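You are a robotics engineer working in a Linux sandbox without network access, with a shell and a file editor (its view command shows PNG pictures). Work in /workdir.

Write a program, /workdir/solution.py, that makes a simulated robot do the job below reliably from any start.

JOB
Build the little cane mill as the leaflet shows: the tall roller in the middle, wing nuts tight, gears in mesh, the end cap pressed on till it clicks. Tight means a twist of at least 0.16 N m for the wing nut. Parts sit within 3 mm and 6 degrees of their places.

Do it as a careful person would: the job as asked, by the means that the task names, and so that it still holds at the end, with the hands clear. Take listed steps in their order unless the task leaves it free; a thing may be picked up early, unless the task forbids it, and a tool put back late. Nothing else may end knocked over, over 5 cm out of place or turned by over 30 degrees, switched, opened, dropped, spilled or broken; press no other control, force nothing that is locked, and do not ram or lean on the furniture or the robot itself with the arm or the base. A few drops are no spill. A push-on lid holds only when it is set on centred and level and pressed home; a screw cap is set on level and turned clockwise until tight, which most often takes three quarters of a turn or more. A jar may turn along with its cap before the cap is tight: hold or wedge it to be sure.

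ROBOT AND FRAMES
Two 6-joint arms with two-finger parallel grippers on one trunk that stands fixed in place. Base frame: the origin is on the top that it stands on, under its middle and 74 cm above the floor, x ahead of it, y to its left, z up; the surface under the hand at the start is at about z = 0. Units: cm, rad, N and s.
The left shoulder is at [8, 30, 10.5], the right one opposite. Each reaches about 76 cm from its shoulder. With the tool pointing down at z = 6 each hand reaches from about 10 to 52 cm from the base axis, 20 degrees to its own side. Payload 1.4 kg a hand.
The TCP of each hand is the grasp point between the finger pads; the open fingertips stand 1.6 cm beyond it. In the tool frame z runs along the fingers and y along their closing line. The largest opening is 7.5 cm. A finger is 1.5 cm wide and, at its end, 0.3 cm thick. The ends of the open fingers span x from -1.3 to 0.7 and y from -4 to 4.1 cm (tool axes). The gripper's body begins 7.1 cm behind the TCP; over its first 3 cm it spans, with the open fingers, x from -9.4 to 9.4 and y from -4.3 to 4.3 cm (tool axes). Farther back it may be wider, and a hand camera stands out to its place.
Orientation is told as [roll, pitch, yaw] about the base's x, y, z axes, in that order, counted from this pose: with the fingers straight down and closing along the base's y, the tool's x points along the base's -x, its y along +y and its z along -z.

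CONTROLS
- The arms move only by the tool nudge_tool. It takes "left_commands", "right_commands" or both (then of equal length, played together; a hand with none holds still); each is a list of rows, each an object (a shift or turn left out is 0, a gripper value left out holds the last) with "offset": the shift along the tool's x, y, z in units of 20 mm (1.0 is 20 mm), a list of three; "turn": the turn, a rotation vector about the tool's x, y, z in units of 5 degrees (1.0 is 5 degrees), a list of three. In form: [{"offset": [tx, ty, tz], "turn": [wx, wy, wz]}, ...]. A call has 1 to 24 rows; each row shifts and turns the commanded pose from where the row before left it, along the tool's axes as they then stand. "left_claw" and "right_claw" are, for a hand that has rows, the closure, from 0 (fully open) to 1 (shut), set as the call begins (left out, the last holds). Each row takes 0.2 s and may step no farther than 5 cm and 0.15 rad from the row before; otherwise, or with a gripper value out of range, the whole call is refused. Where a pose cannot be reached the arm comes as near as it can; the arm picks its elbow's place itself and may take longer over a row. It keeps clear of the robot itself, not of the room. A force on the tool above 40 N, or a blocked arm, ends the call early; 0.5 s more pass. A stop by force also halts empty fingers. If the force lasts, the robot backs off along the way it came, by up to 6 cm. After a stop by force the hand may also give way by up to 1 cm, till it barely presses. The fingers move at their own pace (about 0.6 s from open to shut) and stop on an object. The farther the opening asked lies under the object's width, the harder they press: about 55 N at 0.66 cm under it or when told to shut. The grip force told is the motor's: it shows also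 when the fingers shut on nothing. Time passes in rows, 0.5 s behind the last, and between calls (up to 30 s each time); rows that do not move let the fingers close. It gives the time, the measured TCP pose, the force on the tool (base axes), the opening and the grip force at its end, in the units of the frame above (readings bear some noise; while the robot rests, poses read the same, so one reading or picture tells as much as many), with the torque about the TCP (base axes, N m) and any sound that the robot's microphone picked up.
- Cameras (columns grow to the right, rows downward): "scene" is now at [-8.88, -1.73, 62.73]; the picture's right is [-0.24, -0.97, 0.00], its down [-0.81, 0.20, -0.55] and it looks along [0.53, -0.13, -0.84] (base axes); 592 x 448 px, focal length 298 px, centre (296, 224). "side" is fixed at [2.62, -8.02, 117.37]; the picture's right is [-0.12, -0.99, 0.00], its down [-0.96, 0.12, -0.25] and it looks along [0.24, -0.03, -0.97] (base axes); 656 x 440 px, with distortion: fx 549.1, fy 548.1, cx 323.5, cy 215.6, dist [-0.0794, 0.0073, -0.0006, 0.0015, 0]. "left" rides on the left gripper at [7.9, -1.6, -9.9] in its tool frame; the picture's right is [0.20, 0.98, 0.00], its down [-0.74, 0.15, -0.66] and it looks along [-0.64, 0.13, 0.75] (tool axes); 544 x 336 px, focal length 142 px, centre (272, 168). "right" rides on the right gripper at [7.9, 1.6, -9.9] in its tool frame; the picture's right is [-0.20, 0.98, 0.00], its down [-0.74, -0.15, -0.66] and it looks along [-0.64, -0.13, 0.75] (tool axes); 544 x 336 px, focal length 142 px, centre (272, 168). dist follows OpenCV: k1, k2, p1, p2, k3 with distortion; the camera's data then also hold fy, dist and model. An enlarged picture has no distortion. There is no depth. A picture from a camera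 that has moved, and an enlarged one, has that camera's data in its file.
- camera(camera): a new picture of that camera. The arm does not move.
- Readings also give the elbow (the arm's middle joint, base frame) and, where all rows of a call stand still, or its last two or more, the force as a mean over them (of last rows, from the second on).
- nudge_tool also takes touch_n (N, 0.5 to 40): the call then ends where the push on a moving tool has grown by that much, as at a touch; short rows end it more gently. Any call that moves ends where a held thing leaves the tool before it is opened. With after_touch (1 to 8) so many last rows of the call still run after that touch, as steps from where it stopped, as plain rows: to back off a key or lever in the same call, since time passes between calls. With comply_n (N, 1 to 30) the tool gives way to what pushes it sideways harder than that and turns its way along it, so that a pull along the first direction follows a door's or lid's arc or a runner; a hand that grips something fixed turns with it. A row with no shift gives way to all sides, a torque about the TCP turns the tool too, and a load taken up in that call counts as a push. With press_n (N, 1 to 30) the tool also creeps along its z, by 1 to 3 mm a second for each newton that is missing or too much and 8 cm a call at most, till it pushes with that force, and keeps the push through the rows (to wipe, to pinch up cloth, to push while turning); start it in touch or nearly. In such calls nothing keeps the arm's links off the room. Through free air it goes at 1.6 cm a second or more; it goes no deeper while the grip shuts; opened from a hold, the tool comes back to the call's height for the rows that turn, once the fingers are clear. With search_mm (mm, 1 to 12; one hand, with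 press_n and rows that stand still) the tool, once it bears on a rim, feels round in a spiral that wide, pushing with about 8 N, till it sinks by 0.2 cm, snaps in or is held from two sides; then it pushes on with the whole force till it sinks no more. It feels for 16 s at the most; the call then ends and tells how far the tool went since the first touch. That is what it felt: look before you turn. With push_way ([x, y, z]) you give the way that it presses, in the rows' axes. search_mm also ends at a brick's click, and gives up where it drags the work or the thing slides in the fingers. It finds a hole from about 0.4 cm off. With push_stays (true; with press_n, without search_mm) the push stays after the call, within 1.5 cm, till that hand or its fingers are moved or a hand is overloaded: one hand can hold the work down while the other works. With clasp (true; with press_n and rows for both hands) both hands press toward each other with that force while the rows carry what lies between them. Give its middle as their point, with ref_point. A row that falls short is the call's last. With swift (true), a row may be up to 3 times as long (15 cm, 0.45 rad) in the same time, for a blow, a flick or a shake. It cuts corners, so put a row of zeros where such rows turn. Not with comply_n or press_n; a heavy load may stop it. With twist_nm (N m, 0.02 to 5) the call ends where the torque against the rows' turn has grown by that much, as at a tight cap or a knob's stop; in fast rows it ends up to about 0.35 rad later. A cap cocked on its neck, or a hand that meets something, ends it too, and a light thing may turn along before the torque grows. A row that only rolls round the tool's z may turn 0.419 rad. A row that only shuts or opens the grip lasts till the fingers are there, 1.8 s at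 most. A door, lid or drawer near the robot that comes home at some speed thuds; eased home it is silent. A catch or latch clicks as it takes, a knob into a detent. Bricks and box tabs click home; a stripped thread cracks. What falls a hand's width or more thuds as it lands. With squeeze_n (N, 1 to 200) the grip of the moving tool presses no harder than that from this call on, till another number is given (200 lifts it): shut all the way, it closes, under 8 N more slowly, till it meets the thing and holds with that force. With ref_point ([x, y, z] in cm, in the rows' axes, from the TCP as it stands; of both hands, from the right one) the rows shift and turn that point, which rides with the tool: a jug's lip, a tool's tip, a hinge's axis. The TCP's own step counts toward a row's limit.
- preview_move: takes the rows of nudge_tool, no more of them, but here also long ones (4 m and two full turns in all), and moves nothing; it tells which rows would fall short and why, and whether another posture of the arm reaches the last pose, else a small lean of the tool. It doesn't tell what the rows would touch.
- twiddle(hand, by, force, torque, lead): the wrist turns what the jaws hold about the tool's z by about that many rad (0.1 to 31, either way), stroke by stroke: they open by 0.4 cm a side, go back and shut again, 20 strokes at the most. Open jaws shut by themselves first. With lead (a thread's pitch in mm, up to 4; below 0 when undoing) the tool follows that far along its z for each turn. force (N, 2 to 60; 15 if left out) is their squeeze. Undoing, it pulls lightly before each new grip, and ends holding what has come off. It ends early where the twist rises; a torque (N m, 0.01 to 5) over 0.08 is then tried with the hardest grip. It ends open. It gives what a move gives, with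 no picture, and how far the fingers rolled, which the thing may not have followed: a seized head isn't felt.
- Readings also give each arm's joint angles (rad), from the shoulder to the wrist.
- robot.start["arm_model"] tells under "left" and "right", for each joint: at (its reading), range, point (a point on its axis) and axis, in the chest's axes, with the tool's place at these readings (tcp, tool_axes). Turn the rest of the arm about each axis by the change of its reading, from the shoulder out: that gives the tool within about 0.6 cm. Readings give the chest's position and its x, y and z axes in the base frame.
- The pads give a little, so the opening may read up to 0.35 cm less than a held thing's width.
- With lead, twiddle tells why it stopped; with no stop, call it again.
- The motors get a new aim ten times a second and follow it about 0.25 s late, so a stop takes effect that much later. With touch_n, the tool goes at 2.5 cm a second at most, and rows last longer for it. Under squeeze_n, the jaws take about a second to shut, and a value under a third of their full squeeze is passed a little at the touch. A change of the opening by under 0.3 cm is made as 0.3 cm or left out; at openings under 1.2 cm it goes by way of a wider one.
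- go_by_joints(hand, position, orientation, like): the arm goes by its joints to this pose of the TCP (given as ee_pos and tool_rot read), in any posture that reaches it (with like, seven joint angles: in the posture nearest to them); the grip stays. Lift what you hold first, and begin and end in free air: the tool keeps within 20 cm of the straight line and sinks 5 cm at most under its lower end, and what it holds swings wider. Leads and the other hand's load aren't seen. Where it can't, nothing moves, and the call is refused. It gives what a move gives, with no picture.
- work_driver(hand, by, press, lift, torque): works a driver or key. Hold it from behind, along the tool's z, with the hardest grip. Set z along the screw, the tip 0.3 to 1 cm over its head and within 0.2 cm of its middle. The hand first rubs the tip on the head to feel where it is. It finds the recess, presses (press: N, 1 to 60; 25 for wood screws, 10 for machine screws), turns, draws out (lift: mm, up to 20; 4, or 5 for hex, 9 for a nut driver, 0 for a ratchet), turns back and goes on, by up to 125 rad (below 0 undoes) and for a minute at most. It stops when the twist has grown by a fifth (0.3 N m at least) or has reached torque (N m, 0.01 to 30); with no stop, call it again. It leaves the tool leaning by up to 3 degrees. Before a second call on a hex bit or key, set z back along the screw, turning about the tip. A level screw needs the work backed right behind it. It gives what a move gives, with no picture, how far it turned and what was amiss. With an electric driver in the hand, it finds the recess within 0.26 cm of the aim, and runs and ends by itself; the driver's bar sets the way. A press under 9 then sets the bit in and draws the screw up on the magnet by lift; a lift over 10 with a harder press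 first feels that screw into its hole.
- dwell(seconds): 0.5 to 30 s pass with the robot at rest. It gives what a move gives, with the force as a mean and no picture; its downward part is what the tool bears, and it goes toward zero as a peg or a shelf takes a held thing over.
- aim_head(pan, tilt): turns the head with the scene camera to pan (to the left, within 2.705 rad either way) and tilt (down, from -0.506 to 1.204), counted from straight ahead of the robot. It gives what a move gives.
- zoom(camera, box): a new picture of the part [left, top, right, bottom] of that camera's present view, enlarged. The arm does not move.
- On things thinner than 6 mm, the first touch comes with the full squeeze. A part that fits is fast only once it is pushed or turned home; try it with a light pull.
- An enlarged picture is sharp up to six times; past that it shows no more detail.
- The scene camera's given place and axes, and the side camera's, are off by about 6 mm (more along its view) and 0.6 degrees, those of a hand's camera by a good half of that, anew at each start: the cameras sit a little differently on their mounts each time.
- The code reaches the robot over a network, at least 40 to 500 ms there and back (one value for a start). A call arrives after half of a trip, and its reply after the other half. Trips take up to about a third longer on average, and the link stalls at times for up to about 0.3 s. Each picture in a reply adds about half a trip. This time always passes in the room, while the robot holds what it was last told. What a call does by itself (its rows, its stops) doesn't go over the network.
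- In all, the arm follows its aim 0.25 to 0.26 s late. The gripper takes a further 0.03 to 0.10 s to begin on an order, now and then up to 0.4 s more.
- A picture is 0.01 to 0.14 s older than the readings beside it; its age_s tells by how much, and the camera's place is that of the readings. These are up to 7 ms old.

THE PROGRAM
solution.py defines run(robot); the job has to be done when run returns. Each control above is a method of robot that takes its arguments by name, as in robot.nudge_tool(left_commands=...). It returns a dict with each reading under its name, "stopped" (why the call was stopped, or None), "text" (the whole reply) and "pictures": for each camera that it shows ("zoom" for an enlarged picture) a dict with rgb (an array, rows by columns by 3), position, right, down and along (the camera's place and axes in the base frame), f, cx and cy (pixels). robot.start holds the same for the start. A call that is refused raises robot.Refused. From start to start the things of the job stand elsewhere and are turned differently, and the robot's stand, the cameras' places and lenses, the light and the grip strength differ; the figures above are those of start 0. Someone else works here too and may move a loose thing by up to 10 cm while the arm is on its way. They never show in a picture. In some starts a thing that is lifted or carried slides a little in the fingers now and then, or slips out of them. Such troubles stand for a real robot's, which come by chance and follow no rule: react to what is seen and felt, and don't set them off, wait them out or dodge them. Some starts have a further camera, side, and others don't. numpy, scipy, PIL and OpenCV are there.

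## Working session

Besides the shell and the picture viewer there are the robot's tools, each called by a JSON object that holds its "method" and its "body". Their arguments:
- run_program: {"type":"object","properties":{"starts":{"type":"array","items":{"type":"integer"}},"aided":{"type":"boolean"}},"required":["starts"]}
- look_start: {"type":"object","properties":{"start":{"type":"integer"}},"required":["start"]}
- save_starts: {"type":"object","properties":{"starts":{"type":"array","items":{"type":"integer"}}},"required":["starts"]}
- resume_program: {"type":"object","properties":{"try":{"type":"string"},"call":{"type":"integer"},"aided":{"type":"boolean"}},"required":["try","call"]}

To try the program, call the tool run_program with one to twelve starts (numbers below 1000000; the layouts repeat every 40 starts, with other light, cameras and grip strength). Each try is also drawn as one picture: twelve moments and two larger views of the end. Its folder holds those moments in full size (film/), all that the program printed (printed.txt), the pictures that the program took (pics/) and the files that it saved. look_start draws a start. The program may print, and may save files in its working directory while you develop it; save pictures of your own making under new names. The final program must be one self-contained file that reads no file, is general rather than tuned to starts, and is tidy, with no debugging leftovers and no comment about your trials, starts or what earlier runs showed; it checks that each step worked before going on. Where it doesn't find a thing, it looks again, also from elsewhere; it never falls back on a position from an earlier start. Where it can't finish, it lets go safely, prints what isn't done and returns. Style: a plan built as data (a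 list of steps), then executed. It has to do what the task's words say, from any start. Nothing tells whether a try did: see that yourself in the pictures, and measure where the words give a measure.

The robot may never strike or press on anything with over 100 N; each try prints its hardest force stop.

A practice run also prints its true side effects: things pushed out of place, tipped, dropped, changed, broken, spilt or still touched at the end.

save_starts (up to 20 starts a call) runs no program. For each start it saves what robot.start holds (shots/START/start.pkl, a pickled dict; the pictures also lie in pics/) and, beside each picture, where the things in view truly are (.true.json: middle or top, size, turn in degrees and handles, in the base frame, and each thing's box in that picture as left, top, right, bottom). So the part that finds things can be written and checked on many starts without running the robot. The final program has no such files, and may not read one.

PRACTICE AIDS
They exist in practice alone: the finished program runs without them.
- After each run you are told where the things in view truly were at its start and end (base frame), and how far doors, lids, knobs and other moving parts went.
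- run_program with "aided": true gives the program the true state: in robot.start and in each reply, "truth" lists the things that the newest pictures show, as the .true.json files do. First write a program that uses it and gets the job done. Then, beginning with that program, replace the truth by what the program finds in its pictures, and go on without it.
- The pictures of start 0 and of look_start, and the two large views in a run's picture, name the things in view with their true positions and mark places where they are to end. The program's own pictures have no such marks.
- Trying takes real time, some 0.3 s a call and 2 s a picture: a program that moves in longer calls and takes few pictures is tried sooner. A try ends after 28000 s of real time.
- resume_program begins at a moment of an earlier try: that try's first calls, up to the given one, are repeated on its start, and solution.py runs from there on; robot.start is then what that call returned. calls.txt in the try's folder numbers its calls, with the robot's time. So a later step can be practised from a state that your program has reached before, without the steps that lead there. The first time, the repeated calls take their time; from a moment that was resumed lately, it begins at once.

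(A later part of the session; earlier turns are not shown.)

{"method": "run_program", "body": {"starts": [89,106,117,83,110,80,81,82], "aided": true}}

```text
start 89: the program ran to its end; ended at 1141 s after 951 calls; force stops 0; side effects: none; picture: runs/041_start89/film.png
truly, at the start (base frame, cm): bronze bush middle [34.8, 29.7, 2.4], turned -54.0 degrees; side roller middle [48.4, 31.6, 7.1], turned 162.0 degrees; iron gear middle [49.6, -32.6, 2.4], turned 169.0 degrees; bronze bush middle [22.3, 9.4, 2.4], turned 118.0 degrees; king roller middle [46.5, 8.0, 8.9], turned -90.0 degrees; iron gear middle [46.5, -41.0, 2.4], turned -90.0 degrees; bronze bush middle [24.5, 23.3, 2.4], turned -9.0 degrees; side roller middle [52.3, 18.6, 7.1], turned -52.0 degrees; iron gear middle [42.2, -55.0, 2.4], turned 140.0 degrees; spacer tube middle [27.0, 16.0, 5.0], turned -90.0 degrees; spacer tube middle [27.0, 8.0, 5.0], turned -90.0 degrees; bridge plate middle [47.5, -12.0, 2.5], turned -90.0 degrees; mill crank middle [33.3, -38.1, 4.7], turned 131.0 degrees; wing nut middle [18.1, -24.4, 1.1], turned 159.0 degrees; wing nut middle [21.7, -43.0, 2.3], turned 86.0 degrees; end cap middle [17.2, -44.4, 0.8], turned 114.0 degrees
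truly, at the end (base frame, cm): bronze bush middle [32.5, -17.0, 3.5], turned -101.0 degrees; side roller middle [32.5, -17.0, 8.5], turned 134.0 degrees; iron gear middle [32.5, -17.0, 13.5], turned -165.0 degrees; bronze bush middle [32.6, -12.0, 3.5], turned 32.0 degrees; king roller middle [32.6, -12.0, 10.2], turned -89.0 degrees; iron gear middle [32.6, -12.0, 13.5], turned -30.0 degrees; bronze bush middle [32.6, -7.0, 3.5], turned -54.0 degrees; side roller middle [32.6, -7.0, 8.5], turned -106.0 degrees; iron gear middle [32.6, -7.0, 13.5], turned -165.0 degrees; spacer tube middle [32.5, -1.2, 7.5], turned -90.0 degrees; spacer tube middle [32.5, -22.8, 7.5], turned -133.0 degrees; bridge plate middle [32.6, -12.1, 11.8], turned -90.0 degrees; mill crank middle [26.7, -15.5, 17.9], turned -149.0 degrees; wing nut middle [32.6, -1.2, 13.3], turned 139.0 degrees; wing nut middle [32.5, -22.8, 13.3], turned 124.0 degrees; end cap middle [32.6, -12.0, 17.5], turned -126.0 degrees
The mill is built.

start 106: the program ran to its end; ended at 926 s after 1001 calls; force stops 0; side effects: mill roller0 on the floor; picture: runs/041_start106/film.png
truly, at the start (base frame, cm): bronze bush middle [34.3, 41.0, 2.4], turned -38.0 degrees; side roller middle [49.3, 41.1, 7.1], turned -173.0 degrees; iron gear middle [42.6, -34.9, 2.4], turned 26.0 degrees; bronze bush middle [33.7, 16.7, 2.4], turned 79.0 degrees; king roller middle [46.5, 18.0, 8.9], turned -90.0 degrees; iron gear middle [48.7, -49.3, 1.2], turned 94.0 degrees; bronze bush middle [20.1, 22.5, 2.4], turned 158.0 degrees; side roller middle [52.8, 33.8, 7.1], turned 166.0 degrees; iron gear middle [34.5, -43.6, 2.4], turned 76.0 degrees; spacer tube middle [27.0, 26.0, 5.0], turned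 -90.0 degrees; spacer tube middle [27.0, 18.0, 5.0], turned -90.0 degrees; bridge plate middle [47.5, -2.0, 2.5], turned -90.0 degrees; mill crank middle [33.0, -24.2, 4.7], turned -92.0 degrees; wing nut middle [20.3, 8.7, 2.3], turned 172.0 degrees; wing nut middle [22.2, -38.3, 2.3], turned 167.0 degrees; end cap middle [20.3, -42.5, 2.0], turned 26.0 degrees
truly, at the end (base frame, cm): bronze bush middle [32.5, 3.0, 3.5], turned -165.0 degrees; side roller middle [70.3, 110.3, -71.7], turned 70.0 degrees; iron gear middle [42.6, -34.9, 2.4], turned 26.0 degrees; bronze bush middle [32.5, -2.0, 3.5], turned 30.0 degrees; king roller middle [32.6, -2.0, 10.2], turned -121.0 degrees; iron gear middle [48.7, -49.3, 1.2], turned 94.0 degrees; bronze bush middle [32.5, -7.0, 3.5], turned 127.0 degrees; side roller middle [63.5, 45.0, 2.3], turned -99.0 degrees; iron gear middle [34.5, -43.6, 2.4], turned 76.0 degrees; spacer tube middle [27.0, 26.0, 5.0], turned -90.0 degrees; spacer tube middle [27.0, 18.0, 5.0], turned -90.0 degrees; bridge plate middle [47.5, -2.0, 2.5], turned -90.0 degrees; mill crank middle [33.0, -24.2, 4.7], turned -92.0 degrees; wing nut middle [20.3, 8.7, 2.3], turned 172.0 degrees; wing nut middle [22.2, -38.3, 2.3], turned 167.0 degrees; end cap middle [20.3, -42.5, 2.0], turned 26.0 degrees
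Stopped: the side roller is no longer where it was. Not done: put in the right roller; put in the left roller; put on the right spacer; put on the left spacer; put on the bridge; start the right wing nut; tighten the right wing nut; start the left wing nut; tighten the left wing nut; put on the middle gear; mesh the right gear; mesh the left gear; put on the crank; press on the end cap.

start 117: the program ran to its end; ended at 658 s after 460 calls; force stops 0; side effects: mill bridge is still touched; picture: runs/041_start117/film.png
truly, at the start (base frame, cm): bronze bush middle [34.9, 31.4, 2.4], turned 152.0 degrees; side roller middle [50.8, 31.4, 7.1], turned -21.0 degrees; iron gear middle [35.3, -54.9, 2.4], turned -84.0 degrees; bronze bush middle [21.0, -5.8, 2.4], turned 180.0 degrees; king roller middle [46.5, 8.0, 8.9], turned -90.0 degrees; iron gear middle [47.8, -31.8, 2.4], turned -98.0 degrees; bronze bush middle [18.1, 1.8, 1.2], turned -179.0 degrees; side roller middle [46.5, 17.0, 7.2], turned -90.0 degrees; iron gear middle [48.5, -46.4, 2.4], turned 34.0 degrees; spacer tube middle [27.0, 16.0, 5.0], turned -90.0 degrees; spacer tube middle [27.0, 8.0, 5.0], turned -90.0 degrees; bridge plate middle [47.5, -12.0, 2.5], turned -90.0 degrees; mill crank middle [30.0, -38.7, 4.7], turned -26.0 degrees; wing nut middle [22.9, -30.6, 2.3], turned 42.0 degrees; wing nut middle [17.2, -46.4, 1.1], turned -145.0 degrees; end cap middle [29.9, -46.2, 2.0], turned -88.0 degrees
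truly, at the end (base frame, cm): bronze bush middle [32.5, -7.0, 3.5], turned 77.0 degrees; side roller middle [32.5, -7.0, 8.5], turned -95.0 degrees; iron gear middle [35.3, -54.9, 2.4], turned -84.0 degrees; bronze bush middle [32.5, -12.0, 3.5], turned 150.0 degrees; king roller middle [32.5, -12.0, 10.2], turned -120.0 degrees; bronze bush middle [32.4, -17.0, 3.5], turned -150.0 degrees; side roller middle [32.4, -17.0, 8.5], turned -106.0 degrees; iron gear middle [48.5, -46.4, 2.4], turned 34.0 degrees; spacer tube middle [32.5, -1.2, 7.6], turned -105.0 degrees; spacer tube middle [32.5, -22.9, 7.6], turned -133.0 degrees; bridge plate middle [32.3, -12.0, 19.1], turned -90.0 degrees; mill crank middle [30.0, -38.7, 4.7], turned -26.0 degrees; wing nut middle [22.9, -30.6, 2.3], turned 42.0 degrees; wing nut middle [17.2, -46.4, 1.1], turned -145.0 degrees; end cap middle [29.9, -46.2, 2.0], turned -88.0 degrees; mill foot middle [31.3, -12.0, 7.7], turned -90.0 degrees

start 83: the program ran to its end; ended at 1148 s after 969 calls; force stops 0; side effects: none; picture: runs/041_start83/film.png
truly, at the start (base frame, cm): bronze bush middle [49.9, 22.7, 2.4], turned 134.0 degrees; side roller middle [44.0, 30.7, 7.1], turned -166.0 degrees; iron gear middle [43.8, -30.6, 2.4], turned -18.0 degrees; bronze bush middle [31.6, 14.0, 2.4], turned -114.0 degrees; king roller middle [46.5, 8.0, 8.9], turned -90.0 degrees; iron gear middle [46.5, -41.0, 2.4], turned -90.0 degrees; bronze bush middle [27.4, 25.0, 2.4], turned -83.0 degrees; side roller middle [53.9, 15.7, 5.9], turned 54.0 degrees; iron gear middle [47.3, -54.9, 2.4], turned 171.0 degrees; spacer tube middle [27.0, 16.0, 5.0], turned -90.0 degrees; spacer tube middle [27.0, 8.0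, 5.0], turned -90.0 degrees; bridge plate middle [47.5, -12.0, 2.5], turned -90.0 degrees; mill crank middle [36.8, -47.2, 4.7], turned 66.0 degrees; wing nut middle [20.5, -16.8, 2.3], turned 164.0 degrees; wing nut middle [18.2, -51.1, 1.2], turned 2.0 degrees; end cap middle [22.5, -40.9, 2.0], turned 104.0 degrees
truly, at the end (base frame, cm): bronze bush middle [32.5, -7.0, 3.5], turned 72.0 degrees; side roller middle [32.4, -17.0, 8.5], turned 164.0 degrees; iron gear middle [32.5, -11.9, 13.5], turned 29.0 degrees; bronze bush middle [32.5, -17.0, 3.5], turned -175.0 degrees; king roller middle [32.5, -11.9, 10.2], turned -90.0 degrees; iron gear middle [32.4, -17.0, 13.5], turned -75.0 degrees; bronze bush middle [32.4, -12.0, 3.5], turned -131.0 degrees; side roller middle [32.4, -7.0, 8.5], turned -13.0 degrees; iron gear middle [32.4, -7.0, 13.5], turned -134.0 degrees; spacer tube middle [32.5, -1.2, 7.5], turned -89.0 degrees; spacer tube middle [32.5, -22.8, 7.5], turned -133.0 degrees; bridge plate middle [32.5, -11.9, 11.8], turned -90.0 degrees; mill crank middle [38.5, -8.5, 17.8], turned 30.0 degrees; wing nut middle [32.5, -22.8, 13.3], turned 37.0 degrees; wing nut middle [32.5, -1.2, 13.3], turned -28.0 degrees; end cap middle [32.6, -11.9, 17.5], turned 119.0 degrees
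The mill is built.

start 110: the program ran to its end; ended at 628 s after 568 calls; force stops 0; side effects: none; picture: runs/041_start110/film.png
truly, at the start (base frame, cm): bronze bush middle [39.5, 28.1, 2.4], turned 127.0 degrees; side roller middle [53.8, 28.3, 5.9], turned -36.0 degrees; iron gear middle [47.2, -36.9, 2.4], turned -160.0 degrees; bronze bush middle [31.3, 16.8, 2.4], turned -167.0 degrees; king roller middle [52.8, 13.5, 8.8], turned -99.0 degrees; iron gear middle [39.1, -57.4, 2.0], turned 177.0 degrees; bronze bush middle [43.5, 5.1, 2.4], turned 163.0 degrees; side roller middle [46.5, 17.0, 7.2], turned -90.0 degrees; iron gear middle [49.1, -54.9, 2.4], turned 109.0 degrees; spacer tube middle [27.0, 16.0, 5.0], turned -90.0 degrees; spacer tube middle [27.0, 8.0, 5.0], turned -90.0 degrees; bridge plate middle [47.5, -12.0, 2.5], turned -90.0 degrees; mill crank middle [37.6, -41.9, 4.7], turned -112.0 degrees; wing nut middle [21.4, -34.5, 2.3], turned -69.0 degrees; wing nut middle [19.0, -42.7, 1.1], turned -106.0 degrees; end cap middle [30.1, -55.5, 2.0], turned -27.0 degrees
truly, at the end (base frame, cm): bronze bush middle [32.5, -12.0, 3.5], turned 67.0 degrees; side roller middle [32.4, -16.9, 8.5], turned -62.0 degrees; iron gear middle [47.2, -36.9, 2.4], turned -160.0 degrees; bronze bush middle [32.6, -7.0, 3.5], turned 149.0 degrees; king roller middle [32.4, -12.0, 10.2], turned -143.0 degrees; iron gear middle [39.1, -57.4, 2.0], turned 177.0 degrees; bronze bush middle [32.4, -17.0, 3.5], turned 120.0 degrees; side roller middle [32.6, -7.0, 8.5], turned -150.0 degrees; iron gear middle [49.1, -54.9, 2.4], turned 109.0 degrees; spacer tube middle [27.1, 16.0, 5.0], turned -88.0 degrees; spacer tube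 middle [32.5, -22.9, 7.6], turned -132.0 degrees; bridge plate middle [47.5, -12.0, 2.5], turned -90.0 degrees; mill crank middle [37.6, -41.9, 4.7], turned -112.0 degrees; wing nut middle [21.4, -34.5, 2.3], turned -69.0 degrees; wing nut middle [19.0, -42.7, 1.1], turned -106.0 degrees; end cap middle [30.1, -55.5, 2.0], turned -27.0 degrees
Stopped: operands could not be broadcast together with remapped shapes [original->remapped]: (836,4,4)->(836,newaxis,newaxis) (418,4,4)->(418,newaxis,newaxis)  and requested shape (4,4). Not done: put on the left spacer; put on the bridge; start the right wing nut; tighten the right wing nut; start the left wing nut; tighten the left wing nut; put on the middle gear; mesh the right gear; mesh the left gear; put on the crank; press on the end cap.

start 80: the program ran to its end; ended at 465 s after 468 calls; force stops 0; side effects: none; picture: runs/041_start80/film.png
truly, at the start (base frame, cm): bronze bush middle [39.0, 16.9, 2.4], turned -136.0 degrees; side roller middle [45.4, 31.4, 2.3], turned -179.0 degrees; iron gear middle [35.6, -63.1, 2.4], turned -2.0 degrees; bronze bush middle [40.5, 7.1, 2.4], turned 178.0 degrees; king roller middle [46.5, -2.0, 8.9], turned -90.0 degrees; iron gear middle [44.1, -49.4, 2.4], turned 95.0 degrees; bronze bush middle [19.0, -20.9, 1.2], turned -80.0 degrees; side roller middle [57.8, 1.7, 2.3], turned 63.0 degrees; iron gear middle [49.1, -65.2, 2.4], turned 31.0 degrees; spacer tube middle [27.0, 6.0, 5.0], turned -90.0 degrees; spacer tube middle [27.0, -2.0, 5.0], turned -90.0 degrees; bridge plate middle [47.5, -22.0, 2.5], turned -90.0 degrees; mill crank middle [36.2, -45.1, 4.7], turned 99.0 degrees; wing nut middle [18.6, -37.9, 1.3], turned -4.0 degrees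; wing nut middle [23.2, -57.6, 2.3], turned 114.0 degrees; end cap middle [17.7, -55.4, 0.8], turned -137.0 degrees
truly, at the end (base frame, cm): bronze bush middle [39.1, 16.9, 2.4], turned -136.0 degrees; side roller middle [45.4, 31.4, 2.3], turned -179.0 degrees; iron gear middle [35.7, -63.1, 2.4], turned -2.0 degrees; bronze bush middle [40.6, 7.1, 2.4], turned 178.0 degrees; king roller middle [46.6, -2.0, 8.9], turned -90.0 degrees; iron gear middle [44.2, -49.4, 2.4], turned 95.0 degrees; bronze bush middle [13.2, -1.3, 1.2], turned -5.0 degrees; side roller middle [57.8, 1.7, 2.3], turned 63.0 degrees; iron gear middle [49.2, -65.2, 2.4], turned 31.0 degrees; spacer tube middle [27.1, 6.0, 5.0], turned -90.0 degrees; spacer tube middle [27.1, -2.0, 5.0], turned -90.0 degrees; bridge plate middle [47.6, -22.0, 2.5], turned -90.0 degrees; mill crank middle [36.3, -45.1, 4.7], turned 99.0 degrees; wing nut middle [18.6, -38.0, 1.3], turned -4.0 degrees; wing nut middle [23.3, -57.6, 2.3], turned 114.0 degrees; end cap middle [17.7, -55.4, 0.8], turned -137.0 degrees
Stopped: the bush is no longer where it was. Not done: put in the middle bush; put in the right bush; put in the left bush; put in the tall roller; put in the right roller; put in the left roller; put on the right spacer; put on the left spacer; put on the bridge; start the right wing nut; tighten the right wing nut; start the left wing nut; tighten the left wing nut; put on the middle gear; mesh the right gear; mesh the left gear; put on the crank; press on the end cap.

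start 81: the program ran to its end; ended at 1844 s after 1074 calls; force stops 0; side effects: none; picture: runs/041_start81/film.png
truly, at the start (base frame, cm): bronze bush middle [57.5, 32.0, 1.2], turned 80.0 degrees; side roller middle [43.6, 30.5, 7.1], turned 86.0 degrees; iron gear middle [48.5, -30.8, 2.4], turned 158.0 degrees; bronze bush middle [22.6, 18.2, 2.4], turned 52.0 degrees; king roller middle [46.5, 8.0, 8.9], turned -90.0 degrees; iron gear middle [47.0, -44.5, 2.4], turned -141.0 degrees; bronze bush middle [23.1, 11.5, 2.4], turned 160.0 degrees; side roller middle [56.7, 21.8, 2.8], turned -68.0 degrees; iron gear middle [47.7, -54.4, 2.4], turned 81.0 degrees; spacer tube middle [27.0, 16.0, 5.0], turned -90.0 degrees; spacer tube middle [27.0, 8.0, 5.0], turned -90.0 degrees; bridge plate middle [47.5, -12.0, 2.5], turned -90.0 degrees; mill crank middle [32.6, -49.4, 4.7], turned -69.0 degrees; wing nut middle [20.5, -17.8, 2.3], turned 131.0 degrees; wing nut middle [17.7, -39.8, 1.1], turned -69.0 degrees; end cap middle [23.3, -40.7, 2.0], turned 12.0 degrees
truly, at the end (base frame, cm): bronze bush middle [32.4, -6.9, 3.5], turned -178.0 degrees; side roller middle [32.5, -17.0, 8.5], turned 43.0 degrees; iron gear middle [32.6, -11.9, 13.5], turned -148.0 degrees; bronze bush middle [32.5, -17.0, 3.5], turned 56.0 degrees; king roller middle [32.5, -11.9, 10.2], turned -90.0 degrees; iron gear middle [32.5, -17.0, 13.5], turned -135.0 degrees; bronze bush middle [32.5, -12.0, 3.5], turned 73.0 degrees; side roller middle [32.4, -6.9, 8.5], turned -106.0 degrees; iron gear middle [32.5, -6.9, 13.5], turned 136.0 degrees; spacer tube middle [32.6, -1.1, 7.5], turned -120.0 degrees; spacer tube middle [32.5, -22.8, 7.5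], turned -134.0 degrees; bridge plate middle [32.5, -12.0, 11.8], turned -90.0 degrees; mill crank middle [38.6, -8.5, 17.8], turned 30.0 degrees; wing nut middle [32.5, -1.2, 13.3], turned 45.0 degrees; wing nut middle [32.5, -22.8, 13.3], turned -54.0 degrees; end cap middle [32.6, -11.8, 17.5], turned 25.0 degrees
The mill is built.

start 82: the program ran to its end; ended at 454 s after 392 calls; force stops 0; side effects: none; picture: runs/041_start82/film.png
truly, at the start (base frame, cm): bronze bush middle [54.3, 23.3, 1.2], turned 48.0 degrees; side roller middle [59.5, 30.0, 2.3], turned 113.0 degrees; iron gear middle [42.0, -54.2, 1.2], turned -24.0 degrees; bronze bush middle [36.0, 12.2, 2.4], turned 55.0 degrees; king roller middle [46.5, 13.0, 8.9], turned -90.0 degrees; iron gear middle [47.3, -32.6, 2.4], turned -56.0 degrees; bronze bush middle [22.9, 10.4, 2.4], turned 41.0 degrees; side roller middle [46.5, 22.0, 7.2], turned -90.0 degrees; iron gear middle [46.5, -45.0, 2.4], turned -90.0 degrees; spacer tube middle [27.0, 21.0, 5.0], turned -90.0 degrees; spacer tube middle [27.0, 13.0, 5.0], turned -90.0 degrees; bridge plate middle [47.5, -7.0, 2.5], turned -90.0 degrees; mill crank middle [38.3, -29.4, 4.7], turned 90.0 degrees; wing nut middle [20.6, -2.8, 2.3], turned 108.0 degrees; wing nut middle [21.3, -38.9, 2.3], turned 116.0 degrees; end cap middle [25.4, -45.3, 2.0], turned 170.0 degrees
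truly, at the end (base frame, cm): bronze bush middle [54.3, 23.3, 1.2], turned 47.0 degrees; side roller middle [59.5, 30.0, 2.3], turned 113.0 degrees; iron gear middle [42.0, -54.2, 1.2], turned -24.0 degrees; bronze bush middle [32.4, -12.0, 3.5], turned 86.0 degrees; king roller middle [46.5, 13.0, 8.9], turned -90.0 degrees; iron gear middle [47.3, -32.6, 2.4], turned -56.0 degrees; bronze bush middle [32.6, -7.0, 3.5], turned 59.0 degrees; side roller middle [46.5, 22.0, 7.2], turned -90.0 degrees; iron gear middle [46.5, -45.0, 2.4], turned -90.0 degrees; spacer tube middle [27.0, 21.0, 5.0], turned -90.0 degrees; spacer tube middle [27.0, 13.0, 5.0], turned -90.0 degrees; bridge plate middle [47.5, -7.0, 2.5], turned -90.0 degrees; mill crank middle [38.3, -29.4, 4.7], turned 90.0 degrees; wing nut middle [20.6, -2.8, 2.3], turned 108.0 degrees; wing nut middle [21.3, -38.9, 2.3], turned 116.0 degrees; end cap middle [25.4, -45.3, 2.0], turned 170.0 degrees
Stopped: no bush is within reach. Not done: put in the left bush; put in the tall roller; put in the right roller; put in the left roller; put on the right spacer; put on the left spacer; put on the bridge; start the right wing nut; tighten the right wing nut; start the left wing nut; tighten the left wing nut; put on the middle gear; mesh the right gear; mesh the left gear; put on the crank; press on the end cap.
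```

```bash
cd /workdir && ls && wc -l src/*.py && cat lg.sh
```

```text
build.py
dev.py
ed.py
exp
fake.py
harness.py
lg.sh
lib.py
mont.py
pics
runs
shots
solution.py
src
start0
tmp
truth.py
   176 src/a_geo.py
   156 src/b_shape.py
   255 src/c_fit.py
   285 src/d_kit.py
   264 src/e_arm.py
   169 src/f_world.py
   361 src/g_eyes.py
   209 src/h_plan.py
    40 src/i_steps.py
   321 src/j_hands.py
   255 src/k_build.py
  2491 total
#!/bin/bash
# lg.sh run [from] [all]
d=$(ls -d /workdir/runs/$1* | tail -1)
if [ -n "$3" ]; then f='^ *File\|^    [ a-z~^]'; else f='^ *File\|^    [ a-z~^]\| held \| sight \| cal \|settled\|lifted\| CK over\| CK lined'; fi
awk -v n=${2:-0} '$1+0>=n || $1+0==0' $d/log.txt | grep -v "$f" | cut -c1-${W:-260}
```

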